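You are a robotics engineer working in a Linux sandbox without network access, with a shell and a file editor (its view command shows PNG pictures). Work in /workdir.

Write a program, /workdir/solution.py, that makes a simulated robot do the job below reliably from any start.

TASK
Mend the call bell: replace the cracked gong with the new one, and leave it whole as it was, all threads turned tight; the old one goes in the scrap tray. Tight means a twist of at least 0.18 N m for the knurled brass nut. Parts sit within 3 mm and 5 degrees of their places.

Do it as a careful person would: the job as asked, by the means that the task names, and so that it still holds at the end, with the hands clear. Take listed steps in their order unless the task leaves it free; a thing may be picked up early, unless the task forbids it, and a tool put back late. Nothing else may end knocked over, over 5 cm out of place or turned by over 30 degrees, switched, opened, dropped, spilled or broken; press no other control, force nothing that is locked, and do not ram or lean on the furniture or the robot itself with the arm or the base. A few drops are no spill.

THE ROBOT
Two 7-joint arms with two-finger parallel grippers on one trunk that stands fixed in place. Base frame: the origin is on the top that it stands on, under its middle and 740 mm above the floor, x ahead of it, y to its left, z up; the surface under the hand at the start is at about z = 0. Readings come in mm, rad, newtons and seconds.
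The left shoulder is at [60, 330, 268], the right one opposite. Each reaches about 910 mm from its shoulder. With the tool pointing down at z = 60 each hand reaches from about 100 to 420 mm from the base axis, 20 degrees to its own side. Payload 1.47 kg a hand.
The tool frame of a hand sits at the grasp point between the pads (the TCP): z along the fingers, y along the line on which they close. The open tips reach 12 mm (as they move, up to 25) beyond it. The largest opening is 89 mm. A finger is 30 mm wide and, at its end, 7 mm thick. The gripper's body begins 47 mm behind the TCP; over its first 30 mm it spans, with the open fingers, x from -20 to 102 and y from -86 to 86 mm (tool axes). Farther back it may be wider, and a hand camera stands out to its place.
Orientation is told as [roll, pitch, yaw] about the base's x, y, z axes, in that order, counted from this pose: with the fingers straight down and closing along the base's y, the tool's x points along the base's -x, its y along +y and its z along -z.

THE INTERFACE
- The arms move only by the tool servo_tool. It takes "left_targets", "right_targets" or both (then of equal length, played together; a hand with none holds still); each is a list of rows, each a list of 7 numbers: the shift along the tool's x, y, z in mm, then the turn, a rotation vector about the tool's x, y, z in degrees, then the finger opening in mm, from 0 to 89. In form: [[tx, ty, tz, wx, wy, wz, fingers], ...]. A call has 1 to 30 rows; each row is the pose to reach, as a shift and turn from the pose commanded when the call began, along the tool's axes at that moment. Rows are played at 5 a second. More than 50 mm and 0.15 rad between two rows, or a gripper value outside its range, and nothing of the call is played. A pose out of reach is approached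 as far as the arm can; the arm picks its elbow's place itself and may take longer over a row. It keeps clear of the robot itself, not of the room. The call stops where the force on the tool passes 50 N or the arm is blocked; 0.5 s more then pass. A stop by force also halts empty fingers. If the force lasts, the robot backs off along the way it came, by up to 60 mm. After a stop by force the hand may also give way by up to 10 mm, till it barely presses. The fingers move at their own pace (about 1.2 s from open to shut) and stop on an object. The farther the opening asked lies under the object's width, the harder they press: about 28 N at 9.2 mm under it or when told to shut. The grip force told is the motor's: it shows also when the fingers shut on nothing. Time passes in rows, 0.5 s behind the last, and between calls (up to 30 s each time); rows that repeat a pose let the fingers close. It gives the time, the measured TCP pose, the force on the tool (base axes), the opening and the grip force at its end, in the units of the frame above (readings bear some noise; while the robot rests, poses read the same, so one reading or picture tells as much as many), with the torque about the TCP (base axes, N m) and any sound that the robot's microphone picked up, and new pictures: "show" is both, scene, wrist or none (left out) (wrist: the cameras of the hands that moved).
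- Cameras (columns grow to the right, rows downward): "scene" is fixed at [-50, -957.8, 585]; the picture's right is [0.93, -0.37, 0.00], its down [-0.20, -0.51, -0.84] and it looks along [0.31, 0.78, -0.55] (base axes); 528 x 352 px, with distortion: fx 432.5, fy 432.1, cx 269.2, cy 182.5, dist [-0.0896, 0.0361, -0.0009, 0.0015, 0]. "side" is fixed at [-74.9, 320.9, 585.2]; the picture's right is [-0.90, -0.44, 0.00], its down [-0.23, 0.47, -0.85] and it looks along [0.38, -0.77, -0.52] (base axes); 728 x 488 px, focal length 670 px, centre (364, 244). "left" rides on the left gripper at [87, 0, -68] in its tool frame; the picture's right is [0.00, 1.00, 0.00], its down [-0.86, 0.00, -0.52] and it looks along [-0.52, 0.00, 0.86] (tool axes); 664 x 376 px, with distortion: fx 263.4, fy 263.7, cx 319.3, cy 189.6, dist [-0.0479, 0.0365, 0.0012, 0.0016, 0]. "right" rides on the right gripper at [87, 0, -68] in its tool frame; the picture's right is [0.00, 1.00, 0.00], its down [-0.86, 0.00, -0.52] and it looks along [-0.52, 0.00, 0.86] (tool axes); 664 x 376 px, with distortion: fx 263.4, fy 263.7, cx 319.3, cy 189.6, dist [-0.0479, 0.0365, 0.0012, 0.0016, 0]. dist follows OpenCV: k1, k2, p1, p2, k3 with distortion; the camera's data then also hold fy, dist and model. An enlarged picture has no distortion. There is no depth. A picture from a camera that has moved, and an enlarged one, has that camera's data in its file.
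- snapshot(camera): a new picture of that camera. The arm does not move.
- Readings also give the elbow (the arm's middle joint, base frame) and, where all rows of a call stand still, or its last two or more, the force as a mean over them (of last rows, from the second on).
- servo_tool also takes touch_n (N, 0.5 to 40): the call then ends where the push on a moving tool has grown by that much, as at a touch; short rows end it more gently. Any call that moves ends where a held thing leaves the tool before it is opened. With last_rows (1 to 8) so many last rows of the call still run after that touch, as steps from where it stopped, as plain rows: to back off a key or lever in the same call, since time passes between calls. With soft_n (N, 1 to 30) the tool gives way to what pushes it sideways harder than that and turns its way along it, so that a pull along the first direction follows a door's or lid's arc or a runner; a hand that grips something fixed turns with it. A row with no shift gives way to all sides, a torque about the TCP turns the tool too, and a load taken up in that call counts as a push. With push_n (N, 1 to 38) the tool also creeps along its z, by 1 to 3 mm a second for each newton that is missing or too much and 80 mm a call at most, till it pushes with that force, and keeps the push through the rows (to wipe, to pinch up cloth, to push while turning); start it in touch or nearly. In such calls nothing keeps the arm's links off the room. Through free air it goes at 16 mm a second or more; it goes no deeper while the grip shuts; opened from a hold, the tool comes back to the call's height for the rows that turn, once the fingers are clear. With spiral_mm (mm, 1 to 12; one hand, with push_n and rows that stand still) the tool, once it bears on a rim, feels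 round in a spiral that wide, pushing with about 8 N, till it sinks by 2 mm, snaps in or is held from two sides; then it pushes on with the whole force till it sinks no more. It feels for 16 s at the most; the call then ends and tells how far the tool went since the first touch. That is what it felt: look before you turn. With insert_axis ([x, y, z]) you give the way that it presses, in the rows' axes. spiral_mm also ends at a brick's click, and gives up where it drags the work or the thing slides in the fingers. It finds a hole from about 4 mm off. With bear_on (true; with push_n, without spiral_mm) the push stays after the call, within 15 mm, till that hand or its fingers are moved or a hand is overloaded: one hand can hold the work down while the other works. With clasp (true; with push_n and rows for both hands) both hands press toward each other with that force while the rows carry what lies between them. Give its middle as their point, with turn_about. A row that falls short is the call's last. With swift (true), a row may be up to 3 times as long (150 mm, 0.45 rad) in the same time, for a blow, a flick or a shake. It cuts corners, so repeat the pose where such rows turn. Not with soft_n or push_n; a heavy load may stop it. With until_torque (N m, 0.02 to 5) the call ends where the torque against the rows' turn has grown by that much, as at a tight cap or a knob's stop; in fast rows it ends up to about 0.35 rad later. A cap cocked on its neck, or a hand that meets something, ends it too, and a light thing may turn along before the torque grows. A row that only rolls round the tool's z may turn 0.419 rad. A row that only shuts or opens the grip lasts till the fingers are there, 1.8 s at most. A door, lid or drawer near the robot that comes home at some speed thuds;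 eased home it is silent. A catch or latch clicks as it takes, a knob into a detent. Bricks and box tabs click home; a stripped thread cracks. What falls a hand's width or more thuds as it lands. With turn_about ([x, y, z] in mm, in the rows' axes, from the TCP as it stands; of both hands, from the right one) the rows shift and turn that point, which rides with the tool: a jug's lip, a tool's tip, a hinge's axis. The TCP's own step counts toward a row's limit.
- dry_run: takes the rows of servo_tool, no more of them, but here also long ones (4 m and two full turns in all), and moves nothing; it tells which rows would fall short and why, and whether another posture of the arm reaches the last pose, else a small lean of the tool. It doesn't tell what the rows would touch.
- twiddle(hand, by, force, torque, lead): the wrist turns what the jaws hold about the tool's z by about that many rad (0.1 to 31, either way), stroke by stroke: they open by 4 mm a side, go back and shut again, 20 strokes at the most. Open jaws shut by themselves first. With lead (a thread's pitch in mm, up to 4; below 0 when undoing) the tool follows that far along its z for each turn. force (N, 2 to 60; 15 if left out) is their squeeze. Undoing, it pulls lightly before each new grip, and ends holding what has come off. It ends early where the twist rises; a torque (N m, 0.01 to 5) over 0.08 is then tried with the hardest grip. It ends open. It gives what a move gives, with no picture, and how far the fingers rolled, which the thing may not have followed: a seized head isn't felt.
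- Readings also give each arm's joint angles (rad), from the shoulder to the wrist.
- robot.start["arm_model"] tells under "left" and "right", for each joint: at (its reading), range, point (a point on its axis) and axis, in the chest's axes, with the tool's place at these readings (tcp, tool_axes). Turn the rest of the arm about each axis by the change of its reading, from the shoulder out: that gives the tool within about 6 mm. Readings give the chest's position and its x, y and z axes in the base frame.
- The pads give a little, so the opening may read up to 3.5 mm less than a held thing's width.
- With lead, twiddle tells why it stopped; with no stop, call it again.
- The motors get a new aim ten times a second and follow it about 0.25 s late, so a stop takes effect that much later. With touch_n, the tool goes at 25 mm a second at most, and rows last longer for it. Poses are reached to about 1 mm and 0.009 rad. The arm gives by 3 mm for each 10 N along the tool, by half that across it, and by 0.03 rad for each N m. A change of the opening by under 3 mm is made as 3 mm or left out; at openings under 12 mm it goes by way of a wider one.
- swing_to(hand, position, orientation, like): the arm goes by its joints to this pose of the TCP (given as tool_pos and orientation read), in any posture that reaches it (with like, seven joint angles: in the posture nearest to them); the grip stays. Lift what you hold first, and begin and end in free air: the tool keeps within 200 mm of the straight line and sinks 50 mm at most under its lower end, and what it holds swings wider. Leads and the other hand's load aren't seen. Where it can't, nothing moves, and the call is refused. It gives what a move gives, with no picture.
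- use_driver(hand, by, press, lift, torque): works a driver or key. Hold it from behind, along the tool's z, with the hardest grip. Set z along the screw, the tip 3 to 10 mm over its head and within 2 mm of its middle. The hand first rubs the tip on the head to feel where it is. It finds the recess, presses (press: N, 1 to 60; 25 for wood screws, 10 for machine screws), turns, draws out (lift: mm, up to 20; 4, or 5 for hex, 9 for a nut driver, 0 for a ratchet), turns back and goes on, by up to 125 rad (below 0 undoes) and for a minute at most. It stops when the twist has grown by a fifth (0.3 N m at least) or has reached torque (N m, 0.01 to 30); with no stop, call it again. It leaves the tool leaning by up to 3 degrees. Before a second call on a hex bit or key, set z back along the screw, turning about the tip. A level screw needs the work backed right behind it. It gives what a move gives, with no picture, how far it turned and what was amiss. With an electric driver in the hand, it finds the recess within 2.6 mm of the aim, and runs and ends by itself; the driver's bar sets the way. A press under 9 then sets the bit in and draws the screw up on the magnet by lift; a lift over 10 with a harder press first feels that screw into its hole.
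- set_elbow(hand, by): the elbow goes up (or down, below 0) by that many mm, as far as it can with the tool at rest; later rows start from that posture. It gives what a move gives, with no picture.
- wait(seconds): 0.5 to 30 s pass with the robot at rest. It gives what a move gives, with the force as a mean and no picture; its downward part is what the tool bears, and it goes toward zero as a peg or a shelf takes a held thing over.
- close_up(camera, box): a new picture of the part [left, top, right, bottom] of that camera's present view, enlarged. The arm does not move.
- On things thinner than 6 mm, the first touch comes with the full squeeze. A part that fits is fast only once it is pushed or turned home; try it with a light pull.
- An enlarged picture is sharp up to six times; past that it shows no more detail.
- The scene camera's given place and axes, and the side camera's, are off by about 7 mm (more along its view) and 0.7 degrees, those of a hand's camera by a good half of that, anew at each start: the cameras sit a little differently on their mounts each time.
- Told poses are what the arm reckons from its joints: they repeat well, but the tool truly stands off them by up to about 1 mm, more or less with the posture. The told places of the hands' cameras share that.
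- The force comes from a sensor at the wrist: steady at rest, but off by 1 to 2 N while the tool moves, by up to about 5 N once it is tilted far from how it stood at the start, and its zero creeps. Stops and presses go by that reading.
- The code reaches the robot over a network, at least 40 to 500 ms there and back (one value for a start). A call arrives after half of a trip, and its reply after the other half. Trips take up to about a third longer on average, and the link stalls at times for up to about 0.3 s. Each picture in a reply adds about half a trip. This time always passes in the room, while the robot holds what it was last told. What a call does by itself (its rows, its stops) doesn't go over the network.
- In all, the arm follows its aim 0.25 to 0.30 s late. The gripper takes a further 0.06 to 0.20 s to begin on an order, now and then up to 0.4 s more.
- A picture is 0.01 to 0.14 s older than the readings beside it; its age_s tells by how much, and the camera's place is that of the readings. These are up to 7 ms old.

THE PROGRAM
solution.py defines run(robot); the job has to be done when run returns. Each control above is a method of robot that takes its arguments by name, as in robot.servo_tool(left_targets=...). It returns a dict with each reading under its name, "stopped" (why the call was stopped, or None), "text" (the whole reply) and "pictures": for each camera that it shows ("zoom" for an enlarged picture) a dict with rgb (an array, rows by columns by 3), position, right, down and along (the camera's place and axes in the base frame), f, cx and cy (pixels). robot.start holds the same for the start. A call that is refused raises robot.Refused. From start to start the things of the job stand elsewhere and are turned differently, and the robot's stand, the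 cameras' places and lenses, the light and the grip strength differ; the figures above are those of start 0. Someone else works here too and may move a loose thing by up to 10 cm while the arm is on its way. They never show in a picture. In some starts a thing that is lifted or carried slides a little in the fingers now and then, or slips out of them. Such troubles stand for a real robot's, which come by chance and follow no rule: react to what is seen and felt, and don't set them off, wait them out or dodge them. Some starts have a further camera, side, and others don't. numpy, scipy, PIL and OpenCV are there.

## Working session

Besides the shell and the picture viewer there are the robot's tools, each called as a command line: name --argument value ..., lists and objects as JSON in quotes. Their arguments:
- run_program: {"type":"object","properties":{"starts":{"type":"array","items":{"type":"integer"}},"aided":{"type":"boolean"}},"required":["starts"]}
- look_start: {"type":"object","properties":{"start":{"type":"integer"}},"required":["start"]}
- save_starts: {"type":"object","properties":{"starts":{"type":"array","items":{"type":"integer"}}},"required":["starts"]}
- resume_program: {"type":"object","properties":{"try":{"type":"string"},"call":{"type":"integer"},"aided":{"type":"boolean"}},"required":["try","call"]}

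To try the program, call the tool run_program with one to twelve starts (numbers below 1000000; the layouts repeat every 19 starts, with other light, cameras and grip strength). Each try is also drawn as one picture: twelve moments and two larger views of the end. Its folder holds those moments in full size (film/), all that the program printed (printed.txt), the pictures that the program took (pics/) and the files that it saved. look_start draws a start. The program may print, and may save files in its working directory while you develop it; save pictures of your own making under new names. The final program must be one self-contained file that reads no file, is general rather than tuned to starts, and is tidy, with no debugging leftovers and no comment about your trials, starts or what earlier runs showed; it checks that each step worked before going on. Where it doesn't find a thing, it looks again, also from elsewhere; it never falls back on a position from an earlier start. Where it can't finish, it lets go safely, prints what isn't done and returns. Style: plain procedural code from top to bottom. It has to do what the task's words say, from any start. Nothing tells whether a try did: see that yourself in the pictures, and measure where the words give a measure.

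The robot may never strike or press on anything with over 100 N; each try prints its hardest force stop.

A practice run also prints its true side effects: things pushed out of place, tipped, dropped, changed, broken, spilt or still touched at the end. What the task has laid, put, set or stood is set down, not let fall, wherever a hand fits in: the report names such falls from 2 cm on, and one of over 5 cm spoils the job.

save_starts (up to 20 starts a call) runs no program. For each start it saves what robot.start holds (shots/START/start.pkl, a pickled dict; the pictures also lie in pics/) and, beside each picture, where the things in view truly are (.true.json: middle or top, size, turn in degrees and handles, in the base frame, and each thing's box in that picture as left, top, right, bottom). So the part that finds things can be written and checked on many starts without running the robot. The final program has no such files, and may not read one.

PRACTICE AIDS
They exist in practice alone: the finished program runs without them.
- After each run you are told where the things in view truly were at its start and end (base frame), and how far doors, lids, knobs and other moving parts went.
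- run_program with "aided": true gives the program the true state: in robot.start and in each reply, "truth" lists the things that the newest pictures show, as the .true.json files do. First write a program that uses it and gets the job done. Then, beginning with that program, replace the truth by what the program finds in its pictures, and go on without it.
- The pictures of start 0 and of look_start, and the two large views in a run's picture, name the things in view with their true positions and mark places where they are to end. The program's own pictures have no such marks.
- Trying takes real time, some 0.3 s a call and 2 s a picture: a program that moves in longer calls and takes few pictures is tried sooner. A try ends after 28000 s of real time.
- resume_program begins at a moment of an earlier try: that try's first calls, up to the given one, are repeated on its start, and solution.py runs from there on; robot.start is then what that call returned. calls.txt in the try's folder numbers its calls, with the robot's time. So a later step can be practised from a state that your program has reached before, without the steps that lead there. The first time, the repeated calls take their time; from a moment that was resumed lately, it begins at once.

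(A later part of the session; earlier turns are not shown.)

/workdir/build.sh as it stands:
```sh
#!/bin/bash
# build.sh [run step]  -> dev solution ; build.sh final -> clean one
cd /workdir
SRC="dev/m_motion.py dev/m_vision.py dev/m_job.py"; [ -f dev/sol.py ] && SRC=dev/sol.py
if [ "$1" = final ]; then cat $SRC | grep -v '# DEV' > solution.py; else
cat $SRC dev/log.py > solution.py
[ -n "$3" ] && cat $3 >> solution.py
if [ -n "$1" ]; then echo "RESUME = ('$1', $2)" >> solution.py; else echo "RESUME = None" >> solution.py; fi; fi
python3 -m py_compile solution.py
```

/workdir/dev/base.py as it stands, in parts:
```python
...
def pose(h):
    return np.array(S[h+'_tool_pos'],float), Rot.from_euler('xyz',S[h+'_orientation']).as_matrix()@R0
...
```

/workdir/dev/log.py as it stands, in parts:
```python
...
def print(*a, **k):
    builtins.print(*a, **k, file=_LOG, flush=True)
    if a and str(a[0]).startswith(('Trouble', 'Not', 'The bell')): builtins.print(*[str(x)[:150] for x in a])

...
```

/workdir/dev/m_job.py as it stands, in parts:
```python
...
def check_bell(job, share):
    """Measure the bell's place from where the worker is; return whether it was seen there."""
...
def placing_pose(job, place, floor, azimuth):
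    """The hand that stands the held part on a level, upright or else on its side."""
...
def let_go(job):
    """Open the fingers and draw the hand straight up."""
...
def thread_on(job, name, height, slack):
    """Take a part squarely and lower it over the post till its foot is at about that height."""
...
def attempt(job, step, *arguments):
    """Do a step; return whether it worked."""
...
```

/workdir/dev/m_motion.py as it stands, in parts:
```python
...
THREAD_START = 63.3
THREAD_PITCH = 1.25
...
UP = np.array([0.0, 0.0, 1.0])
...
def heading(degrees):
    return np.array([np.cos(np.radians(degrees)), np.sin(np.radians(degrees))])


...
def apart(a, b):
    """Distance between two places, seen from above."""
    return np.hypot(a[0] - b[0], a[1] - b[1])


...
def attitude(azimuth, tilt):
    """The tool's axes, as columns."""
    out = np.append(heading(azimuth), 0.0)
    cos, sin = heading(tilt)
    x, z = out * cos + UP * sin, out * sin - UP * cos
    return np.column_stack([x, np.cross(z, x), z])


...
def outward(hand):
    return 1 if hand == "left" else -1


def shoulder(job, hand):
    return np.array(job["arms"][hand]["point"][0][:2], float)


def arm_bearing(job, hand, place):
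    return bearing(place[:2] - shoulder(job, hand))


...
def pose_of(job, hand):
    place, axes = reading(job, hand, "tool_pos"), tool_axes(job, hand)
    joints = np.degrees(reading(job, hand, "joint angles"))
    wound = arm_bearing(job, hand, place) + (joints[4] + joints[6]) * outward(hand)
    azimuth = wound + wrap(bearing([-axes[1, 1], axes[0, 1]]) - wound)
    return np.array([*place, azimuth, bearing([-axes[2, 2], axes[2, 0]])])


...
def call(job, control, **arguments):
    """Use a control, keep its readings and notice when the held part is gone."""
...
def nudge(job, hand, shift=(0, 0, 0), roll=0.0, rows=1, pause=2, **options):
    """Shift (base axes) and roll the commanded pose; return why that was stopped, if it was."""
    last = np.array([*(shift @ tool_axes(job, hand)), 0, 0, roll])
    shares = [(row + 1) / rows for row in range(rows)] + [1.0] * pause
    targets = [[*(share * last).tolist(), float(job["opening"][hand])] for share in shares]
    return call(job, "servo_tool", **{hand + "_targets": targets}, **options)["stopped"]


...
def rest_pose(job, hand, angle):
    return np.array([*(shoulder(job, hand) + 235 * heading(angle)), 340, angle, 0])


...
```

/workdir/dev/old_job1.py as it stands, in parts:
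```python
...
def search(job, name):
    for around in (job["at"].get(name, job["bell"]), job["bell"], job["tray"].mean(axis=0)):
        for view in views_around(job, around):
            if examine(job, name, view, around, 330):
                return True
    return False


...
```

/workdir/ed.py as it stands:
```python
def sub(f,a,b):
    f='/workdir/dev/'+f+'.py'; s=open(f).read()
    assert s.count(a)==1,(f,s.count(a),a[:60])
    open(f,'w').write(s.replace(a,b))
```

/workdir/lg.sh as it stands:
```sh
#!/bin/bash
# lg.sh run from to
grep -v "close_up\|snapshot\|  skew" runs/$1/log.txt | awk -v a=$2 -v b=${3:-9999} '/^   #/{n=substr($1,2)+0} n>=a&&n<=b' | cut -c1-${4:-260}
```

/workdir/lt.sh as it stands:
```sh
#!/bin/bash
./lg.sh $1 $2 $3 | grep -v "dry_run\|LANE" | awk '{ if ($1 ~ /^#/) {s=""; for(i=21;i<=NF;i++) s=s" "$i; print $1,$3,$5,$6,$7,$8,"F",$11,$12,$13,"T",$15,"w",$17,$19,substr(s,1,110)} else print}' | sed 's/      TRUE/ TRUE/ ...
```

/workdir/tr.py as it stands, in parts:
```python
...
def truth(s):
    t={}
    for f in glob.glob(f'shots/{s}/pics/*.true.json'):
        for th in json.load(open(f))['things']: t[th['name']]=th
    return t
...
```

```bash
cd /workdir && cp dev/m_job.py bak/m_job_049.py && python3 summ.py 049 | cut -c1-900
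```

```text
== runs/049_start114
T0.12 | T0.02 | s4 #108 tw r base[-1, -2, 0, -1, 0] | new gong [-0.53 -0.09 0. ] 0.92 -0.31 | collar [ 0. -0.02 -0. ] 0.97 -0.15 | nut [-0.02 0.34 0. ] 0.9 -0.09 | T0.26 | T0.32 | past-snug 10 | cap [0.17 0.15 0. ] 0.93 -0.14
== runs/049_start115
x | LIE new gong 1.04 [ 263.7 -217.3 -0.8 0. 0. ] [[0.78, -0.13], [0.96, -0.22], [0.81, -0.45]] | T0.11 | T0.03 | s4 #134 tw r base[-1, -2, 0, 2, 0] | new gong [0.26 0.13 0. ] 0.85 -0.33 | collar [-0.27 0.28 0. ] 1.0 -0.12 | nut [0.34 0.27 0. ] 0.93 -0.1 | s9 #242 tw r base[-1, 2, 0, -3, 0] | s9 #243 tw r base[0, 1, 0, 5, 0] | T0.26 | T0.28 | past-snug 7 | cap [0.08 0.32 0. ] 0.93 -0.11
== runs/049_start117
T0.17 | T0.02 | new gong [-0.4 -0.1 0. ] 0.88 -0.11 | collar [-0.01 -0.38 -0. ] 0.99 -0.11 | LIE nut 1.06 [ 3.926e+02 -4.698e+02 3.000e-01 1.800e+02 3.500e+00] [[0.71, 0.12], [1.0, -0.16], [0.79, 0.09]] | nut [-0.2 -0.21 0. ] 0.89 -0.12 | s9 #236 tw r base[0, -1, 0, -9, 0] | T0.26 | T0.26 | past-snug 16 | cap [ 0.18 -0.17 -0. ] 0.93 -0.13
== runs/049_start118
T0.13 | T0.03 | new gong [ 0.28 0.07 -0. ] 0.89 -0.45 | collar [0.07 0.34 0. ] 1.0 -0.23 | nut [-0.33 -0.01 0. ] 0.94 -0.24 | s9 #219 tw r base[0, -2, 0, -4, 0] | s9 #220 tw r base[0, 2, 0, -6, 0] | T0.31 | T0.37 | past-snug 6 | cap [-0.03 0.85 0. ] 0.94 -0.18
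== runs/049_start119
T0.1 | T0.03 | new gong [-0.13 0.14 0. ] 0.89 -0.28 | collar [0.18 0.08 0. ] 0.97 -0.08 | nut [-0.28 -0.02 0. ] 0.94 -0.11 | s9 #212 se r base[-2, -1, 0, 1, 0] | T0.29 | T0.27 | past-snug 9 | cap [ 0.34 -0.35 0. ] 0.97 -0.1
== runs/049_start120
T0.14 | T0.02 | new gong [-0.21 -0.01 0. ] 0.93 -0.33 | collar [ 0.32 -0.1 -0. ] 0.99 -0.11 | nut [-0.02 -0.16 -0. ] 0.92 -0.08 | T0.27 | T0.29 | past-snug 17 | cap [-0.08 0.25 0. ] 0.97 -0.13
== runs/049_start121
s3 #73 se r base[-2, -1, 0, 0, 0] | T0.11 | T0.01 | new gong [-0.1 -0.3 -0. ] 0.82 -0.1 | collar [ 0.06 0.45 -0. ] 1.0 -0.1 | nut [-0.28 0.41 -0. ] 0.96 -0.08 | s9 #239 tw r base[-1, -1, 0, -7, 0] | T0.29 | T0.27 | past-snug 19 | cap [ 0.35 0.17 -0. ] 0.92 -0.09
== runs/049_start122
T0.14 | T0.02 | s6 #149 se l Trouble: the cracked gong slipped out of the fingers. | x | new gong [-0.6 -0.37 -0. ] 0.81 -0.03 | collar [-0.16 -0.25 -0. ] 0.99 -0.05 | nut [-0.64 -0.46 -0. ] 0.9 -0.03 | s9 #273 tw l base[-1, 0, 0, -6, 0] | T0.31 | T0.27 | past-snug 16 | cap [-0.14 -0.46 0. ] 0.92 -0.1
== runs/049_start124
T0.11 | T0.02 | new gong [-0.44 0.56 -0. ] 0.82 -0.24 | collar [-0.2 0.38 -0. ] 1.0 -0.08 | nut [0.06 0.31 0. ] 0.88 -0.14 | s9 #233 tw l base[0, 2, 0, -13, 0] | T0.25 | T0.29 | past-snug 14 | cap [-0.08 0.47 0. ] 0.88 -0.12
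== runs/049_start128
s3 #55 se l base[-1, 3, 0, 3, 0] | T0.13 | T0.03 | s4 #115 se l Trouble: the nut slipped out of the fingers. | LIE nut 1.05 [ 278.4 33.9 13.1 -146. 90. ] [[0.86, -0.18], [0.9, -0.14], [0.82, -0.1]] | s4 #149 se l Trouble: the left hand fell short of its aim. | LIE nut 1.07 [3.006e+02 6.430e+01 2.000e-01 1.692e+02 3.600e+00] [[0.79, 0.01], [1.0, -0.14], [0.71, 0.1]] | new gong [0.01 0.32 0. ] 0.88 -0.23 | collar [0.3 0.7 0. ] 0.97 -0.05 | nut [-0.41 0.8 0. ] 0.92 -0.01 | s9 #299 tw l base[-1, 0, 0, -4, 0] | T0.23 | s10 #343 se l base[0, 1, 0, -4, 0] | T0.28 | T0.31 | past-snug 9 | cap [ 0.45 0.13 -0. ] 0.76 -0.02
```

```bash
cd /workdir && ./lt.sh 049_start122 143 175 | cut -c1-200; echo ======; ./lt.sh 049_start128 110 156 | cut -c1-260; grep -n "#14[5-9] \|#150 " runs/049_start128/log.txt | cut -c1-400
```

```text
#143 l 219.7 119.7 45.1 97.1 F 0.3 -0.7 0.7 T 0.01 w 73.5 0 
BELL [219.6  121.09] 0.51 -0.0
#145 l 220.1 120.6 45.0 97.6 F 0.1 -0.9 0.6 T 0.02 w 73.5 0 
#146 l 220.0 121.6 46.2 97.1 F 0.1 -1.1 0.9 T 0.01 w 73.5 0 
#147 l 218.8 120.6 45.1 97.1 F 0.0 -1.0 0.7 T 0.01 w 73.5 0 
#148 l 218.7 120.6 45.2 97.1 F 0.0 -1.0 0.9 T 0.01 w 57.7 27 
 TRUE cracked gong [219, 120, 34] y-90 t1
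HELD {'name': 'cracked gong', 'middle': array([ 0.37630114,  0.        , 11.2       ]), 'square': np.True_, 'tilt': 0.0}
#149 l 219.6 121.0 89.3 97.1 F 1.2 -0.6 0.7 T 0.03 w 7.7 11  stopped in row 10 (left hand): the held thing left the tool
 TRUE cracked gong [220, 121, 34] y-94 t0
Trouble: the cracked gong slipped out of the fingers.
#152 l 219.5 120.9 89.2 97.1 F -0.3 -1.0 0.6 T 0.01 w 20.6 0 
#153 l 219.8 120.9 129.9 97.1 F -0.1 -1.0 0.6 T 0.0 w 20.6 0 
#154 l 248.8 60.0 280.5 55.1 F -0.1 -0.8 0.5 T 0.01 w 88.9 0 
#156 l 219.5 120.5 279.2 57.3 F 0.2 -1.0 0.8 T 0.01 w 88.9 0 
#158 l 219.9 121.4 320.0 -52.8 F -0.1 -0.7 0.8 T 0.05 w 88.9 0 
#160 l 219.3 120.7 280.1 -162.5 F 0.0 -0.7 1.0 T 0.01 w 88.9 0 
PATCHES [(np.float64(1.3), [214.0, 126.0, 77.0]), (np.float64(0.97), [247.0, 102.0, 7.0]), (np.float64(0.95), [197.0, 138.0, 7.0]), (np.float64(0.92), [200.0, 98.0, 7.0]), (np.float64(0.85),
#162 l 219.5 121.8 190.0 -162.5 F -0.1 -1.0 0.5 T 0.01 w 88.9 0 
#164 l 220.0 120.8 230.3 -53.0 F -0.4 -0.8 1.2 T 0.08 w 88.9 0 
#166 l 220.2 120.9 190.2 57.3 F 0.3 -0.9 0.7 T 0.01 w 88.9 0 
LIE cracked gong 0.9 [219.4 119.7  21.7   0.    0. ] [[0.76, 0.14], [0.83, -0.02], [0.68, 0.06]]
#168 l 218.9 121.1 129.8 97.3 F -0.2 -0.9 0.8 T 0.01 w 73.8 0 
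BELL [219.41 119.5 ] 0.85 0.02
POST cracked gong [ 0.28  0.04 -0.26] 0.82 0.26
#171 l 219.3 119.7 129.7 97.3 F -0.1 -1.0 0.8 T 0.01 w 73.8 0 
#172 l 218.8 119.8 45.9 97.3 F 0.2 -0.7 0.7 T 0.0 w 73.8 0 
BELL [218.88 121.17] 0.42 -0.03
#174 l 218.9 120.7 44.9 97.3 F 0.1 -0.9 0.5 T 0.01 w 73.8 0 
#175 l 218.9 120.6 45.1 97.3 F 0.3 -0.9 0.7 T 0.01 w 56.7 28 
 TRUE cracked gong [219, 121, 34] y-94 t1
HELD {'name': 'cracked gong', 'middle': array([ 0.54456579,  0.        , 11.10079595]), 'square': np.True_, 'tilt': 0.0}
======
#110 l 219.0 123.4 91.2 147.5 F 0.2 -0.3 -0.3 T 0.0 w 38.9 0  fingers rolled: -15.708 / strokes: 6
 TRUE nut [220, 123, 68] y17 t0
#111 l 219.2 123.4 97.7 147.9 F 0.0 -0.2 -0.6 T -0.01 w 25.5 28  fingers rolled: -6.283 / strokes: 3 / stopped: it has come off its thread and is still held
 TRUE nut [219, 123, 73] y14 t0
#112 l 219.1 123.4 97.6 147.9 F 0.2 -0.3 -0.8 T -0.01 w 25.5 28 
HELD {'name': 'nut', 'middle': array([-0.15609873,  0.        , 22.29890732]), 'square': np.True_, 'tilt': 0.0}
#113 l 219.0 123.0 112.6 147.9 F 0.1 -0.1 -0.8 T 0.0 w 25.5 28 
 TRUE nut [219, 123, 88] y14 t0
CHOSE 13.4 [276.1  40.6  27.3  96.7   0. ] 27.4
#115 l 276.7 40.4 65.2 97.0 F 0.2 -0.2 -0.5 T 0.01 w 0.0 11  stopped in row 12 (left hand): the held thing left the tool
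 TRUE nut [283, 35, 13] y-50 t84
Trouble: the nut slipped out of the fingers.
 TRUE nut [283, 36, 13] y-55 t90
 TRUE nut [283, 37, 12] y-55 t90
#118 l 276.3 40.5 130.6 97.0 F 0.0 -0.4 -0.3 T 0.0 w 0.0 23 
#119 l 257.5 65.7 279.4 56.8 F 0.1 -0.4 -0.4 T 0.0 w 88.8 0 
#121 l 258.2 66.1 320.0 -53.3 F 0.2 -0.4 0.4 T 0.01 w 88.8 0 
#123 l 257.6 65.6 280.6 -163.2 F 0.2 -0.4 -0.2 T 0.0 w 88.8 0 
PATCHES [(np.float64(1.89), [284.0, 37.0, 7.0]), (np.float64(0.9), [234.0, 194.0, 77.0]), (np.float64(0.87), [260.0, 194.0, 87.0]), (np.float64(0.79), [291.0, 53.0, 77.0]), (np.float64(0.72)
#125 l 259.7 68.2 189.3 -162.7 F 0.0 -0.3 -0.2 T 0.01 w 88.8 0 
#127 l 261.1 67.4 230.3 -52.3 F 0.4 -0.2 0.5 T -0.01 w 88.8 0 
#129 l 260.7 67.8 190.2 57.0 F 0.1 -0.2 -0.2 T 0.01 w 88.8 0 
LIE nut 1.05 [ 278.4   33.9   13.1 -146.    90. ] [[0.86, -0.18], [0.9, -0.14], [0.82, -0.1]]
CHOSE 0.9 [292.   43.1  32.7  34.   -8. ] 25.9
#132 l 291.3 43.2 129.3 34.2 F -0.4 -0.3 -0.1 T 0.0 w 40.9 0 
SEEN nut [ 278.57   34.12   12.67 -146.     90.  ] 0.86 -0.19
#134 l 292.6 43.4 129.4 34.2 F -0.2 -0.4 -0.2 T 0.01 w 40.9 0 
#135 l 291.6 43.2 68.2 33.7 F -0.3 -0.2 0.0 T 0.0 w 40.9 0 
SEEN nut [ 278.51   33.56   12.67 -146.     90.  ] 0.86 -0.16
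#137 l 292.5 43.1 31.9 34.1 F -0.3 -0.3 -0.3 T 0.01 w 40.9 0 
SEEN nut [ 277.91   33.37   12.67 -146.     90.  ] 0.85 0.04
#139 l 291.6 43.0 33.1 34.1 F -0.5 -0.3 -0.3 T 0.0 w 40.9 0 
#140 l 291.7 42.9 33.1 34.1 F -0.5 -0.2 -0.3 T 0.01 w 26.0 28 
HELD {'name': 'nut', 'middle': array([-8.88201249,  0.        , 21.83680569]), 'square': np.False_, 'tilt': np.float64(82.20777398622079)}
#141 l 291.9 42.5 41.5 34.1 F -0.3 -0.2 -0.7 T 0.0 w 26.0 28 
 TRUE nut [283, 36, 21] y-55 t90
CHOSE 14.5 [303.6  52.5  30.4 102.2  54. ] 22.2
#144 l 304.0 52.6 68.2 102.1 F -0.4 0.1 -1.7 T -0.04 w 26.0 28 
 TRUE nut [301, 65, 49] y45 t28
#145 l 304.0 52.3 40.4 102.2 F -0.4 0.3 -1.7 T -0.04 w 26.0 28 
 TRUE nut [301, 65, 21] y45 t28
#146 l 303.7 52.5 29.7 102.1 F -0.5 0.1 -1.0 T -0.04 w 26.0 28  stopped in row 9 (left hand): touch
 TRUE nut [301, 65, 10] y45 t28
#147 l 303.7 52.5 29.6 102.1 F -0.5 0.1 -1.3 T -0.04 w 39.2 0 
 TRUE nut [301, 64, 5] y48 t0
#148 l 303.7 52.5 130.0 102.0 F -0.4 0.0 -1.7 T -0.06 w 39.2 0 
#149 l 296.0 63.5 181.8 88.3 F 0.2 0.2 -1.3 T 0.03 w 88.5 0  left hand out of reach, approached as far as the arm can: row 5 (row 5: the arm would meet the other arm; sho
Trouble: the left hand fell short of its aim.
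#152 l 296.2 63.3 181.7 88.4 F 0.2 0.3 -1.4 T 0.03 w 88.5 0 
#153 l 280.3 85.6 280.0 62.0 F 0.0 -0.3 -0.4 T 0.0 w 88.5 0 
#155 l 280.9 84.7 319.1 -47.8 F 0.6 -0.3 0.4 T -0.01 w 88.5 0 
216:   #145 se l t451 304.0 52.3 40.4 102.2 53.8 F -0.4 0.3 -1.7 Tz -0.04 w 26.0 g 28 | 
218:   #146 se l t454 303.7 52.5 29.7 102.1 53.8 F -0.5 0.1 -1.0 Tz -0.04 w 26.0 g 28 | stopped in row 9 (left hand): touch
220:   #147 se l t455 303.7 52.5 29.6 102.1 53.8 F -0.5 0.1 -1.3 Tz -0.04 w 39.2 g 0 | 
222:   #148 se l t458 303.7 52.5 130.0 102.0 54.1 F -0.4 0.0 -1.7 Tz -0.06 w 39.2 g 0 | 
223:   #149 se l t460 296.0 63.5 181.8 88.3 35.5 F 0.2 0.2 -1.3 Tz 0.03 w 88.5 g 0 | left hand out of reach, approached as far as the arm can: row 5 (row 5: the arm would meet the other arm; short by 9.0 mm and 0.07 rad)
225:   #150 snapshot {'camera': 'scene'}
```

```bash
cd /workdir && python3 - <<'E'
import re,glob
for d in sorted(glob.glob('runs/0[34]*/log.txt')):
    step=None; by=None; y0=None; out=[]; first=None
    for l in open(d):
        if l.startswith('STEP'):
            if 'screw_nut' in l and 'unscrew' not in l: step=9; y0=by
            elif step==9: step=10; out.append('dyaw %d'%(by-y0) if by is not None and y0 is not None else '?')
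        m=re.search(r'base \[(-?\d+), (-?\d+), (\d+)\] y(-?\d+) t(\d+)',l)
        if m:
            by=int(m[4]); first=by if first is None else first
        if step==9 and ' tw ' in l: out.append(l[l.index('|')+2:].strip().replace('fingers rolled','r').replace(' / strokes','s')[:120])
    if out and first is not None: print(d[5:17],'total',by-first,out[1:])
E
```

```text
030_start58/ total 5 ['r: 15.708s: 6', 'r: 4.52s: 4 / stopped: the twist at the wrist rose to the torque asked for', 'dyaw 6']
030_start61/ total 2 ['r: 15.359s: 6', 'r: 1.937s: 3 / stopped: the twist at the wrist rose to the torque asked for', 'dyaw 1']
030_start63/ total -1 ['r: 15.708s: 6', 'r: 3.578s: 4 / stopped: the twist at the wrist rose to the torque asked for', 'dyaw 1']
030_start64/ total -8 ['r: 15.708s: 6', 'r: 4.067s: 4 / stopped: the twist at the wrist rose to the torque asked for', 'dyaw -7']
030_start69/ total -2 ['r: 15.708s: 6', 'r: 3.456s: 4 / stopped: the twist at the wrist rose to the torque asked for', 'dyaw -1']
030_start70/ total -1 ['r: 15.533s: 6', 'r: 4.782s: 4 / stopped: the twist at the wrist rose to the torque asked for', 'dyaw -1']
030_start71/ total -16 ['r: 15.533s: 6', 'r: 1.082s: 3 / stopped: the twist at the wrist rose to the torque asked for', 'dyaw -16']
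030_start73/ total -7 ['r: 15.708s: 6', 'r: 4.311s: 4 / stopped: the twist at the wrist rose to the torque asked for', 'dyaw -9']
031_start57/ total 11 ['r: 15.359s: 6', 'r: 4.8s: 4 / stopped: the twist at the wrist rose to the torque asked for', 'dyaw 9']
031_start63/ total 3 ['r: 15.708s: 6', 'r: 4.922s: 4 / stopped: the twist at the wrist rose to the torque asked for', 'dyaw 2']
031_start66/ total -43 ['r: 15.708s: 6', 'r: 5.393s: 4 / stopped: the twist at the wrist rose to the torque asked for', 'dyaw -4']
031_start67/ total 3 []
031_start71/ total 2 ['r: 16.057s: 6', 'r: 0.175s: 2 / stopped: the twist at the wrist rose to the torque asked for', 'dyaw 1']
031_start72/ total 2 ['r: 15.708s: 6', 'r: 5.219s: 4 / stopped: the twist at the wrist rose to the torque asked for', 'dyaw 0']
034_start79/ total 249 ['r: 15.533s: 6', 'r: 4.538s: 4 / stopped: the twist at the wrist rose to the torque asked for', 'dyaw 0']
034_start86/ total 88 ['r: 15.708s: 6', 'r: 3.578s: 4 / stopped: the twist at the wrist rose to the torque asked for', 'dyaw 1']
035_start78/ total 1 ['r: 15.533s: 6', 'r: 3.595s: 4 / stopped: the twist at the wrist rose to the torque asked for', 'dyaw 1']
035_start85/ total 3 ['r: 15.708s: 6', 'r: 4.381s: 4 / stopped: the twist at the wrist rose to the torque asked for', 'dyaw 0']
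036_start86/ total -1 ['r: 15.708s: 6', 'r: 1.449s: 3 / stopped: the twist at the wrist rose to the torque asked for', 'dyaw -1']
049_start114 total -1 ['r: 15.359s: 6', 'r: 4.328s: 4 / stopped: the twist at the wrist rose to the torque asked for', 'dyaw 1']
049_start115 total 3 ['r: 15.708s: 6', 'r: 4.922s: 4 / stopped: the twist at the wrist rose to the torque asked for', 'dyaw 2']
049_start117 total -10 ['r: 15.708s: 6', 'r: 4.346s: 4 / stopped: the twist at the wrist rose to the torque asked for', 'dyaw -10']
049_start118 total -11 ['r: 15.533s: 6', 'r: 4.747s: 4 / stopped: the twist at the wrist rose to the torque asked for', 'dyaw -12']
049_start119 total -2 ['r: 15.533s: 6', 'r: 4.765s: 4 / stopped: the twist at the wrist rose to the torque asked for', 'dyaw -3']
049_start120 total 1 ['r: 15.708s: 6', 'r: 4.8s: 4 / stopped: the twist at the wrist rose to the torque asked for', 'dyaw 1']
049_start121 total -7 ['r: 15.708s: 6', 'r: 4.555s: 4 / stopped: the twist at the wrist rose to the torque asked for', 'dyaw -8']
049_start122 total -7 ['r: 16.057s: 6', 'r: 0.349s: 2 / stopped: the twist at the wrist rose to the torque asked for', 'dyaw -6']
049_start124 total -14 ['r: 15.708s: 6', 'r: 1.484s: 3 / stopped: the twist at the wrist rose to the torque asked for', 'dyaw -13']
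049_start128 total -5 ['r: 15.708s: 6', 'r: 0.698s: 2 / stopped: the twist at the wrist rose to the torque asked for', 'dyaw -7']
```

```bash
cd /workdir && python3 summ.py 031_start66 034_start79 034_start86 | cut -c1-1200
```

```text
== runs/031_start66
T0.07 | new gong [-0.58 0.14 0. ] 0.85 -0.2 | collar [-0.41 0.18 -0. ] 1.0 -0.07 | nut [-0.29 0.3 -0. ] 0.97 -0.04 | s9 #201 tw r base[-3, -2, 0, -3, 0] | s10 #241 se r base[-1, -1, 0, -4, 0] | s10 #243 se r base[0, 0, 0, -5, 0] | s10 #245 se r base[0, -1, 0, -6, 0] | T0.27 | s10 #256 se r base[-1, -1, 0, -4, 0] | s10 #266 se r base[0, -1, 0, -4, 0] | T0.22 | s10 #274 se r base[-1, 0, 0, -4, 0] | s10 #276 se r base[0, 0, 0, -6, 0] | s10 #278 se r base[0, 0, 0, -5, 0] | T0.29 | past-snug 10 | cap [-0.16 0.52 0. ] 0.88 -0.08
== runs/034_start79
T0.12 | T0.01 | LIE nut 1.11 [ 320.8 -380.5 64. 0. 0. ] [[0.89, 0.15], [0.75, -0.06], [0.93, 0.0]] | s4 #139 tw r base[-1, -2, 0, 151, 0] | LIE nut 1.11 [ 319.1 -381.8 63.9 135. 2.8] [[0.9, 0.11], [0.74, 0.07], [0.89, 0.09]] | s4 #167 tw r base[-2, 1, 0, 60, 0] | LIE nut 1.12 [ 317.6 -381.6 64.3 180. 2. ] [[0.88, 0.11], [0.86, -0.2], [0.9, 0.02]] | s4 #194 tw r base[0, -1, 0, 57, 0] | LIE nut 1.12 [ 317.7 -382. 63.8 150.2 4. ] [[0.88, 0.21], [0.71, 0.16], [0.82, 0.06]] | s4 #221 tw r base[-1, 0, 0, -251, 0] | s4 #228 close_up {'camera': Trouble: the nut does not stand upright. | LIE nut 1.12 [ 316.9 -382.1 64.5 126.8 2.5] [[0.81, 0.15], [0.85, -0.21], [0.86, 0.03]] | s4 #251 tw r base[-3, -2, 0, 232, 0] | LIE nut 1.12 [ 313.9 -384.9 63.5 180. 2. ] [[0.82, 0.19], [0.75, -0.14], [0.9, 0.11]] | s4 #280 se r Trouble: the nut does not lift off. | new gong [-0.15 0.34 0. ] 0.85 -0.36 | collar [ 0.07 0.16 -0. ] 0.99 -0.14 | nut [0.68 0.06 0. ] 0.94 -0.17 | T0.25 | T0.27 | past-snug 17 |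 cap [ 0.08 0.14 -0. ] 0.96 -0.08
== runs/034_start86
T0.13 | T0.02 | LIE nut 1.09 [311.5 143.3 63.9 139.9 4.2] [[0.71, 0.17], [0.79, -0.12], [0.68, 0.25]] | s4 #136 tw l base[-1, 2, 0, 45, 0] | LIE nut 1.1 [310.2 142.8 63.6 180. 1.5] [[0.82, 0.17], [0.79, 0.07], [0.88, 0.12]] | s4 #163 tw l base[-1, -1, 0, 62, 0] | LIE nut 1.11 [308.8 142.3 64. 150.2 4. ] [[0.76, 0.16], [0.76, 0.04], [0.62, 0.15]] | s4 #189 tw l base[-1, 0, 0, 63, 0] | LIE nut 1.1 [308.4 141.6 64.2 135. 2.8] [[0.79, 0.15], [0.72, 0.07], [0.69, 0.18]] | s4 #216 tw l base[-1, 0, 0, 65, 0] | s4 #224 close_up {'camera': Trouble: the nut does not stand upright. | LIE nut 1.09 [307.1 141.9 64.2 180. 3.5] [[0.89, 0.14], [0.75, 0.07], [0.67, 0.18]] | s4 #247 tw l base[-1, 0, 0, 68, 0] | LIE nut 1.1 [306.6 141.9 64.4 143.2 2.5] [[0.75, 0.13], [0.79, 0.04], [0.76, -0.02]] | LIE nut 1.1 [306.5 141.5 64.1 143.2 2.5] [[0.85, 0.16], [0.75, 0.08], [0.69, 0.08]] | LIE nut 1.09 [306.5 141.7 64. 135. 2.8] [[0.81, 0.2], [0.69, 0.1], [0.76, 0.06]] | s4 #330 tw l base[-1, 0, 0, -290, 0] | LIE nut 1.09 [305.4 142. 63.2 168.1 3.7] [[0.75, 0.19], [0.75, 0.08], [0.67, 0.27]] | s4 #356 tw l base[-1, -1, 0, 62, 0] | s4 #363 close_up {'camera': Trouble: the nut does not stand upright. | LIE nut
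```

```bash
cd /workdir && python3 - <<'E'
from ed import sub
sub('m_motion','''def make_room(job, place):
    """Turn the resting holder outward till the worker can get to that place."""
    hand = job["holder"]
    if job["way back"] or apart(pose_of(job, hand), place) > 215:
        return
    angle = arm_bearing(job, hand, pose_of(job, hand))
    while apart(rest_pose(job, hand, angle), place) < 220:
        angle += 5 * outward(hand)
''','''def wrist_of(pose):
    return pose[:3] - 250 * attitude(*pose[3:])[:, 2]


def make_room(job, pose):
    """Turn the resting holder outward till the worker can get to that pose."""
    hand, places = job["holder"], (pose, wrist_of(pose))
    if job["way back"] or all(apart(pose_of(job, hand), place) > 215 for place in places):
        return
    angle = arm_bearing(job, hand, pose_of(job, hand))
    while any(apart(rest_pose(job, hand, angle), place) < 220 for place in places):
        angle += 5 * outward(hand)
''')
sub('m_job','''        angle, fingers = arm_bearing(job, hand, pose), attitude(*pose[3:])[:2, 2]
        cramped = apart(pose[:2] - 250 * fingers, shoulder(job, hand)) < 212
        wrist_straight = fingers @ heading(angle) > 0.43
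''','''        angle = arm_bearing(job, hand, pose)
        cramped = apart(wrist_of(pose), shoulder(job, hand)) < 212
        wrist_straight = attitude(*pose[3:])[:2, 2] @ heading(angle) > 0.43
''')
sub('m_job','''    stopped = None
    while not stopped and pose_of(job, hand)[2] - under_tcp < THREAD_START + 5:
        stopped = call(job, "twiddle", hand=hand, by=-31, force=25, lead=-THREAD_PITCH)["stopped"]
''','''    # A nut that only rests on the thread's end would take the base along in a long first stroke.
    stopped, turn = None, -31 if screwed_on else -0.25
    while not stopped and pose_of(job, hand)[2] - under_tcp < THREAD_START + 5:
        stopped = call(job, "twiddle", hand=hand, by=turn, force=25, lead=-THREAD_PITCH)["stopped"]
        turn = -31
''')
sub('m_job','''    if job["post"]["nut"] < THREAD_START - 2:
''','''    screwed_on = job["post"]["nut"] < THREAD_START - 2
    if screwed_on:
''')
E
cat > dev/x4.py <<'E'
def experiment(job, index):
    for i in range(2):
        thread_on(job, "nut", THREAD_START, 1.3)
        let_go(job)
        job['robot'].snapshot(camera=job['worker'])
        builtins.print('before', job['robot'].truth['black bell base'], job['robot'].truth['knurled brass nut'], job['robot'].n)
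        attempt(job, put_aside, "nut")
        job['robot'].snapshot(camera='scene')
        builtins.print('after', job['robot'].truth['black bell base'], job['robot'].truth['knurled brass nut'], job['robot'].n)
    raise SystemExit
E
./build.sh runs/049_start114 9 dev/x4.py; grep "STEP 9" runs/049_start114/log.txt; grep -n "#14[0-4] .* r \|#1[0-9][0-9] s. r " runs/049_start128/log.txt | tail -4 | cut -c1-120
```

```text
STEP 9 screw_nut after call 219
149:   #100 se r t180 258.6 66.0 121.5 124.5 68.0 F -0.1 0.3 -0.3 Tz 0.01 w 72.0 g 0 | 
150:   #101 sw r t182 388.6 -88.3 248.4 100.8 35.6 F 0.0 0.0 0.1 Tz 0.03 w 72.0 g 0 | 
151:   #102 sw r t186 388.9 -87.7 246.9 36.8 36.4 F -0.1 0.1 0.0 Tz 0.02 w 72.0 g 0 | 
152:   #103 sw r t189 241.4 -180.6 340.3 39.2 0.2 F 0.2 -0.2 0.3 Tz 0.0 w 72.0 g 0 | 
```

resume_program --try "049_start114" --call 219 --aided true

```text
start 114: the program crashed; ended at 566 s after 52 calls; force stops 0; side effects: cb nut is still touched; picture: runs/050_start114/film.png
truly, at the start (base frame, mm): gong middle [199.0, -174.0, 13.0], turned -5.0 degrees; red collar middle [270.0, -280.0, 51.0], turned -90.0 degrees; knurled brass nut middle [270.0, -280.0, 61.0], turned -90.0 degrees; cream plunger cap middle [270.0, -280.0, 77.0], turned -90.0 degrees; cracked gong middle [270.0, -280.0, 34.0], turned -90.0 degrees; scrap top [303.0, -460.0, 4.0], turned -60.0 degrees; call bell leaflet middle [512.0, -314.0, 133.0], turned -86.0 degrees; scrap tray middle [303.0, -460.0, 15.0], turned -60.0 degrees; brown cover frame middle [300.0, 95.0, 5.0], turned -3.0 degrees; black bell base middle [270.0, -280.0, 40.0], turned -90.0 degrees; green fuse carrier middle [390.0, 250.0, 11.0], turned -91.0 degrees
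truly, at the end (base frame, mm): gong middle [269.0, -283.0, 34.0], turned 36.0 degrees; red collar middle [268.0, -282.0, 52.0], turned -71.0 degrees; knurled brass nut middle [271.0, -281.0, 75.0], turned -87.0 degrees; cream plunger cap middle [371.0, -361.0, 7.0], turned -126.0 degrees; cracked gong middle [305.0, -461.0, 17.0], turned -91.0 degrees; scrap top [303.0, -460.0, 4.0], turned -60.0 degrees; black bell base middle [269.0, -283.0, 40.0], turned -91.0 degrees; scrap tray middle [303.0, -460.0, 15.0], turned -60.0 degrees; call bell leaflet middle [512.0, -314.0, 133.0], turned -86.0 degrees; brown cover frame middle [300.0, 95.0, 5.0], turned -3.0 degrees; red lens middle [310.0, 225.0, 6.0], turned -90.0 degrees; green fuse carrier middle [390.0, 250.0, 11.0], turned -91.0 degrees
Traceback (most recent call last):
  File "solution.py", line 1493, in run
    try: _run(Logged(robot))
         ~~~~^^^^^^^^^^^^^^^
  File "solution.py", line 1421, in run
    if dev_step(job, index, step[0], step[1:]): continue  # DEV
       ~~~~~~~~^^^^^^^^^^^^^^^^^^^^^^^^^^^^^^^
  File "solution.py", line 1483, in dev_step
    if 'experiment' in globals(): return experiment(job, index)
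                                         ~~~~~~~~~~^^^^^^^^^^^^
  File "solution.py", line 1497, in experiment
    thread_on(job, "nut", THREAD_START, 1.3)
    ~~~~~~~~~^^^^^^^^^^^^^^^^^^^^^^^^^^^^^^^
  File "solution.py", line 1298, in thread_on
    need(False, f"the {name} does not go down the post")
    ~~~~^^^^^^^^^^^^^^^^^^^^^^^^^^^^^^^^^^^^^^^^^^^^^^^^
  File "solution.py", line 62, in need
    raise RuntimeError(trouble)
RuntimeError: the nut does not go down the post
```

```bash
cd /workdir && ./lt.sh 050_start114 219 275 | cut -c1-170; echo ====; ./lt.sh 049_start114 219 260 | cut -c1-170 | grep -n "LANDED\|BELL\|INHAND\|TRUE"; for d in runs/049*; do echo -n "$d: "; grep LANDED $d/log.txt | awk '{print $2}' | uniq -c | tr '\n' ' '; echo; done
```

```text
#220 l 223.4 160.6 340.5 -45.9 F 0.1 0.1 0.1 T -0.01 w 72.0 0 
#220 r 270.5 -281.7 130.1 -59.9 F 0.2 -0.3 -0.4 T 0.0 w 37.4 0 
STEP 9 screw_nut after call 220
CHOSE 0.2 [ 288.5 -167.3   27.8  -60.     0. ] 30.0
#222 r 287.9 -167.2 129.9 -59.9 F 0.1 -0.3 -0.5 T 0.0 w 41.8 0 
SEEN nut [ 288.45 -167.57    0.      0.      0.  ] 0.72 -0.12
#224 r 288.8 -167.7 130.0 -60.0 F 0.0 -0.5 -0.4 T 0.0 w 41.8 0 
#225 r 287.7 -167.3 62.2 -59.9 F 0.4 -0.2 -0.3 T 0.0 w 41.8 0 
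SEEN nut [ 288.51 -167.81    0.      0.      0.  ] 0.83 0.02
#227 r 288.7 -168.0 27.9 -60.0 F 0.0 -0.5 0.0 T 0.0 w 41.8 0 
SEEN nut [ 287.97 -167.18    0.      0.      0.  ] 0.83 -0.04
#229 r 287.9 -167.4 28.3 -60.0 F 0.4 -0.4 0.1 T 0.0 w 41.8 0 
#230 r 288.1 -167.3 28.3 -60.2 F 0.0 -0.6 0.2 T 0.0 w 25.6 28 
HELD {'name': 'nut', 'middle': array([-0.21351122,  0.        , 23.29935738]), 'square': np.True_, 'tilt': 0.0}
#231 r 288.2 -167.5 35.5 -60.2 F 0.5 -0.3 -0.6 T 0.0 w 25.6 28 
 TRUE nut [288, -168, 12] y-85 t0
#232 r 269.8 -281.4 119.4 -60.1 F 0.2 -0.1 -0.6 T -0.01 w 25.6 28 
 TRUE nut [270, -282, 96] y-85 t0
BELL [ 270.01 -281.78] 0.89 -0.12
INHAND nut [ 0.3  -0.02 -0.  ] 0.92 -0.06
#235 r 269.9 -281.5 111.6 -60.1 F 0.3 -0.2 -0.7 T 0.0 w 25.6 28 
 TRUE nut [270, -282, 88] y-85 t0
#236 r 269.8 -281.6 93.4 -60.1 F -0.4 -0.2 -0.6 T 0.0 w 25.6 28  stopped in row 12 (right hand): touch
 TRUE collar [270, -283, 52] y-71 t0; nut [270, -282, 70] y-85 t0; base [269, -282, 40] y-91 t0
LANDED nut [-0.23  0.25  1.8 ]
#237 r 270.1 -281.7 95.7 -60.1 F 0.1 -0.4 -0.8 T -0.01 w 25.6 28 
 TRUE nut [270, -282, 73] y-85 t0
#238 r 270.0 -281.7 96.4 -60.1 F 0.3 -0.2 -0.6 T -0.01 w 25.6 28 
#239 r 269.4 -282.0 93.7 -60.1 F -2.1 -0.8 0.3 T 0.02 w 25.6 28  stopped in row 3 (right hand): touch
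 TRUE gong [269, -282, 34] y36 t0; collar [269, -283, 52] y-70 t0; nut [269, -283, 71] y-85 t0; base [269, -283, 40] y-91 t0
LANDED nut [-0.63 -0.15  2.1 ]
#240 r 270.4 -281.9 96.7 -60.2 F 0.3 -0.3 -0.9 T 0.0 w 25.6 28 
 TRUE gong [270, -282, 34] y36 t0; nut [271, -282, 74] y-85 t0
#241 r 269.3 -281.3 97.4 -60.1 F 0.2 -0.4 -0.7 T 0.0 w 25.6 27 
 TRUE nut [269, -282, 74] y-85 t0
#242 r 269.3 -281.9 94.3 -60.1 F -0.2 -0.3 -0.6 T 0.0 w 25.6 28  stopped in row 4 (right hand): touch
 TRUE gong [269, -282, 34] y36 t0; nut [269, -282, 71] y-86 t0
LANDED nut [-0.73 -0.05  2.7 ]
#243 r 269.3 -281.6 97.0 -60.1 F 0.3 -0.3 -0.7 T 0.0 w 25.6 28 
 TRUE nut [269, -283, 74] y-86 t0
#244 r 270.4 -282.1 97.0 -60.1 F 0.3 -0.5 -0.7 T 0.0 w 25.6 28 
 TRUE nut [270, -283, 74] y-86 t0
#245 r 270.6 -282.0 95.1 -60.1 F 0.1 -0.5 0.3 T 0.0 w 25.6 28  stopped in row 3 (right hand): touch
 TRUE nut [270, -283, 72] y-86 t0
LANDED nut [ 0.57 -0.15  3.5 ]
#246 r 269.9 -282.4 97.6 -60.1 F 0.2 -0.3 -0.5 T 0.0 w 25.6 28 
 TRUE nut [270, -283, 75] y-86 t0
#247 r 270.5 -281.3 97.6 -60.1 F 0.2 -0.3 -0.6 T 0.0 w 25.6 28 
 TRUE nut [271, -282, 75] y-86 t0
#248 r 270.6 -281.4 95.0 -60.1 F -0.3 -0.3 0.6 T 0.0 w 25.6 28  stopped in row 5 (right hand): touch
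 TRUE nut [271, -282, 72] y-86 t0
LANDED nut [0.57 0.45 3.4 ]
#249 r 270.6 -281.4 97.8 -60.1 F 0.2 -0.4 -0.9 T 0.0 w 25.6 28 
 TRUE nut [271, -282, 75] y-86 t0
#250 r 269.6 -281.9 97.8 -60.1 F 0.1 -0.3 -0.6 T 0.0 w 25.6 28 
 TRUE nut [270, -282, 75] y-86 t0
#251 r 269.3 -282.4 94.2 -60.2 F -0.1 0.3 -0.7 T 0.01 w 25.6 28  stopped in row 5 (right hand): touch
 TRUE gong [269, -283, 34] y36 t0; collar [268, -282, 52] y-71 t0; nut [269, -283, 71] y-86 t0
LANDED nut [-0.73 -0.55  2.6 ]
#252 r 269.4 -282.5 97.1 -60.1 F 0.3 -0.4 -0.8 T 0.0 w 25.6 28 
 TRUE nut [269, -283, 74] y-86 t0
#253 r 270.6 -282.0 96.9 -60.1 F 0.1 -0.3 -0.9 T 0.01 w 25.6 28 
 TRUE nut [271, -283, 74] y-86 t0
#254 r 270.6 -282.0 94.7 -60.1 F 0.2 -0.5 0.1 T 0.0 w 25.6 28  stopped in row 3 (right hand): touch
 TRUE nut [271, -283, 72] y-86 t0
LANDED nut [ 0.57 -0.15  3.1 ]
#255 r 270.4 -282.1 97.1 -60.1 F 0.1 -0.1 -0.8 T 0.0 w 25.6 28 
 TRUE nut [270, -283, 74] y-86 t0
#256 r 270.0 -280.7 97.2 -60.1 F 0.1 -0.1 -0.8 T 0.0 w 25.6 28 
 TRUE nut [270, -281, 75] y-86 t0
#257 r 270.3 -280.7 95.0 -60.1 F 0.0 -0.5 0.5 T 0.01 w 25.6 28  stopped in row 4 (right hand): touch
 TRUE nut [270, -281, 72] y-86 t0
LANDED nut [0.27 1.15 3.4 ]
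#258 r 270.0 -280.7 97.6 -60.1 F 0.2 -0.3 -0.7 T 0.0 w 25.6 28 
 TRUE nut [270, -281, 75] y-86 t0
#259 r 269.3 -282.5 97.6 -60.1 F 0.4 -0.2 -0.4 T 0.01 w 25.6 28 
 TRUE nut [269, -283, 75] y-86 t0
#260 r 269.6 -282.3 94.1 -60.1 F -0.5 -0.4 -0.5 T 0.0 w 25.6 28  stopped in row 4 (right hand): touch
 TRUE nut [269, -283, 71] y-86 t0
LANDED nut [-0.43 -0.45  2.5 ]
#261 r 269.2 -282.3 97.1 -60.1 F 0.6 -0.5 -0.8 T 0.01 w 25.6 28 
 TRUE nut [269, -283, 74] y-86 t0
#262 r 271.1 -282.1 96.5 -60.2 F -1.7 -0.1 -1.0 T 0.01 w 25.6 28 
 TRUE nut [271, -283, 74] y-86 t0
#263 r 271.1 -281.4 94.9 -60.1 F -0.3 -0.6 -0.3 T 0.02 w 25.6 28  stopped in row 4 (right hand): touch
 TRUE nut [271, -282, 72] y-86 t0
LANDED nut [1.07 0.45 3.3 ]
#264 r 271.1 -282.0 97.3 -60.2 F -0.8 -0.7 -1.0 T 0.01 w 25.6 28 
 TRUE nut [271, -283, 74] y-86 t0
#265 r 269.3 -280.9 98.2 -60.1 F 0.3 -0.2 -0.9 T 0.0 w 25.6 28 
 TRUE nut [269, -282, 75] y-86 t0
#266 r 269.4 -281.3 94.2 -60.1 F -0.3 -0.9 -0.2 T 0.0 w 25.6 28  stopped in row 4 (right hand): touch
 TRUE nut [269, -282, 71] y-86 t0
LANDED nut [-0.63  0.55  2.6 ]
#267 r 269.0 -281.2 96.8 -60.1 F 0.2 -0.3 -1.0 T 0.0 w 25.6 28 
 TRUE nut [269, -282, 74] y-86 t0
#268 r 270.6 -282.8 97.1 -60.1 F 0.5 -0.2 -0.7 T 0.01 w 25.6 28 
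 TRUE nut [271, -284, 74] y-86 t0
#269 r 270.5 -283.1 94.7 -60.1 F 0.1 -0.3 0.2 T 0.02 w 25.6 28  stopped in row 4 (right hand): touch
 TRUE nut [271, -284, 72] y-87 t0
LANDED nut [ 0.47 -1.25  3.1 ]
#270 r 270.2 -283.1 96.9 -60.1 F -0.1 -0.6 -0.7 T 0.03 w 25.6 28 
 TRUE nut [270, -284, 74] y-87 t0
#271 r 270.7 -280.6 98.3 -60.1 F -0.7 -1.1 -0.8 T 0.0 w 25.6 28 
 TRUE nut [271, -281, 75] y-87 t0
====
12: TRUE nut [288, -168, 5] y-86 t0
15: TRUE nut [288, -168, 13] y-86 t0
17: TRUE nut [270, -282, 96] y-86 t0
18:BELL [ 269.84 -282.  ] 0.88 -0.12
19:INHAND nut [-0.02  0.34  0.  ] 0.9 -0.09
21: TRUE nut [270, -282, 88] y-86 t0
23: TRUE nut [270, -282, 71] y-86 t0
24:LANDED nut [0.45 0.34 2.7 ]
26: TRUE nut [270, -282, 74] y-86 t0
29: TRUE collar [269, -283, 52] y-71 t0; nut [269, -282, 71] y-86 t0; base [269, -283, 40] y-91 t0
30:LANDED nut [-0.45 -0.06  2.5 ]
32: TRUE gong [269, -282, 34] y36 t0; nut [271, -283, 74] y-86 t0
34: TRUE nut [270, -282, 74] y-86 t0
36: TRUE gong [270, -282, 34] y36 t0; nut [269, -282, 71] y-86 t0
37:LANDED nut [-0.85  0.24  2.7 ]
39: TRUE nut [269, -282, 74] y-86 t0
41: TRUE nut [270, -283, 75] y-86 t0
43: TRUE nut [270, -283, 72] y-86 t0
44:LANDED nut [ 0.25 -0.86  3.7 ]
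46: TRUE nut [270, -283, 74] y-86 t0
48: TRUE nut [271, -281, 75] y-86 t0
50: TRUE nut [271, -282, 72] y-86 t0
51:LANDED nut [0.95 0.74 3.6 ]
53: TRUE nut [271, -282, 75] y-86 t0
55: TRUE nut [269, -283, 75] y-86 t0
57: TRUE gong [269, -282, 34] y36 t0; nut [269, -283, 68] y-86 t0
58:LANDED nut [-1.55 -0.16 -0.1 ]
62:BELL [ 268.6  -282.06] 0.69 -0.07
65: TRUE collar [269, -282, 52] y-70 t0; nut [269, -282, 65] y-8 t0; base [269, -282, 40] y-91 t0
67: TRUE gong [269, -282, 34] y35 t0; collar [269, -283, 52] y-72 t0; nut [268, -283, 62] y-176 t0; base [268, -283, 40] y-92 t0
69: TRUE gong [269, -282, 34] y37 t0; collar [268, -283, 51] y-69 t0; nut [268, -283, 61] y-85 t0; base [268, -283, 40] y-90 t0
runs/049_start114:       1 new       1 collar       6 nut       1 cap 
runs/049_start115:       1 new       1 collar       1 nut       1 cap 
runs/049_start117:       1 new       1 collar       1 nut       1 cap 
runs/049_start118:       1 new       1 collar       1 nut       1 cap 
runs/049_start119:       1 new       1 collar       1 nut       1 cap 
runs/049_start120:       1 new       1 collar       1 nut       1 cap 
runs/049_start121:       1 new       1 collar       1 nut       2 cap 
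runs/049_start122:       1 new       2 collar       1 nut       1 cap 
runs/049_start124:       3 new       1 collar       1 nut       1 cap 
runs/049_start128:       1 new       1 collar       1 nut       1 cap 
```

```bash
cd /workdir && grep -h "^BELL\|^INHAND" runs/049*/log.txt | grep -B1 "INHAND" | grep -v '^--' | paste - - | awk '{gsub(/\[[^]]*\]/,""); print}' | sort -k5 | awk '{printf "%s:%s ", $5,$2}'; python3 - <<'E'
from ed import sub
sub('m_job','''        aim = target[:2] + 0.45 * np.sqrt(hop) * heading(137.5 * hop)
        nudge(job, hand, 2.5 * UP, pause=0)
        nudge(job, hand, [*(aim - pose_of(job, hand)[:2]), 0.5])
''','''        nudge(job, hand, 2.5 * UP)
        check_bell(job, 0.6)
        target = placing_pose(job, job["bell"], height, azimuth)
        aim = target[:2] + 0.45 * np.sqrt(hop) * heading(137.5 * hop)
        nudge(job, hand, [*(aim - pose_of(job, hand)[:2]), 0.5])
''')
E
sed -i 's/range(2)/range(4)/' dev/x4.py; ./build.sh runs/049_start114 9 dev/x4.py
```

```text
cap:0.69 cap:0.72 cap:0.85 cap:0.69 cap:0.75 cap:0.82 cap:0.81 cap:0.75 cap:0.79 cap:0.71 collar:0.75 collar:0.9 collar:0.88 collar:0.78 collar:0.83 collar:0.89 collar:0.78 collar:0.93 collar:0.86 collar:0.85 new:0.57 new:0.69 new:0.65 new:0.6 new:0.68 new:0.65 new:0.68 new:0.62 new:0.68 new:0.67 nut:0.78 nut:0.81 nut:0.75 nut:0.88 nut:0.69 nut:0.82 nut:0.82 nut:0.89 nut:0.86 nut:0.93 
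```

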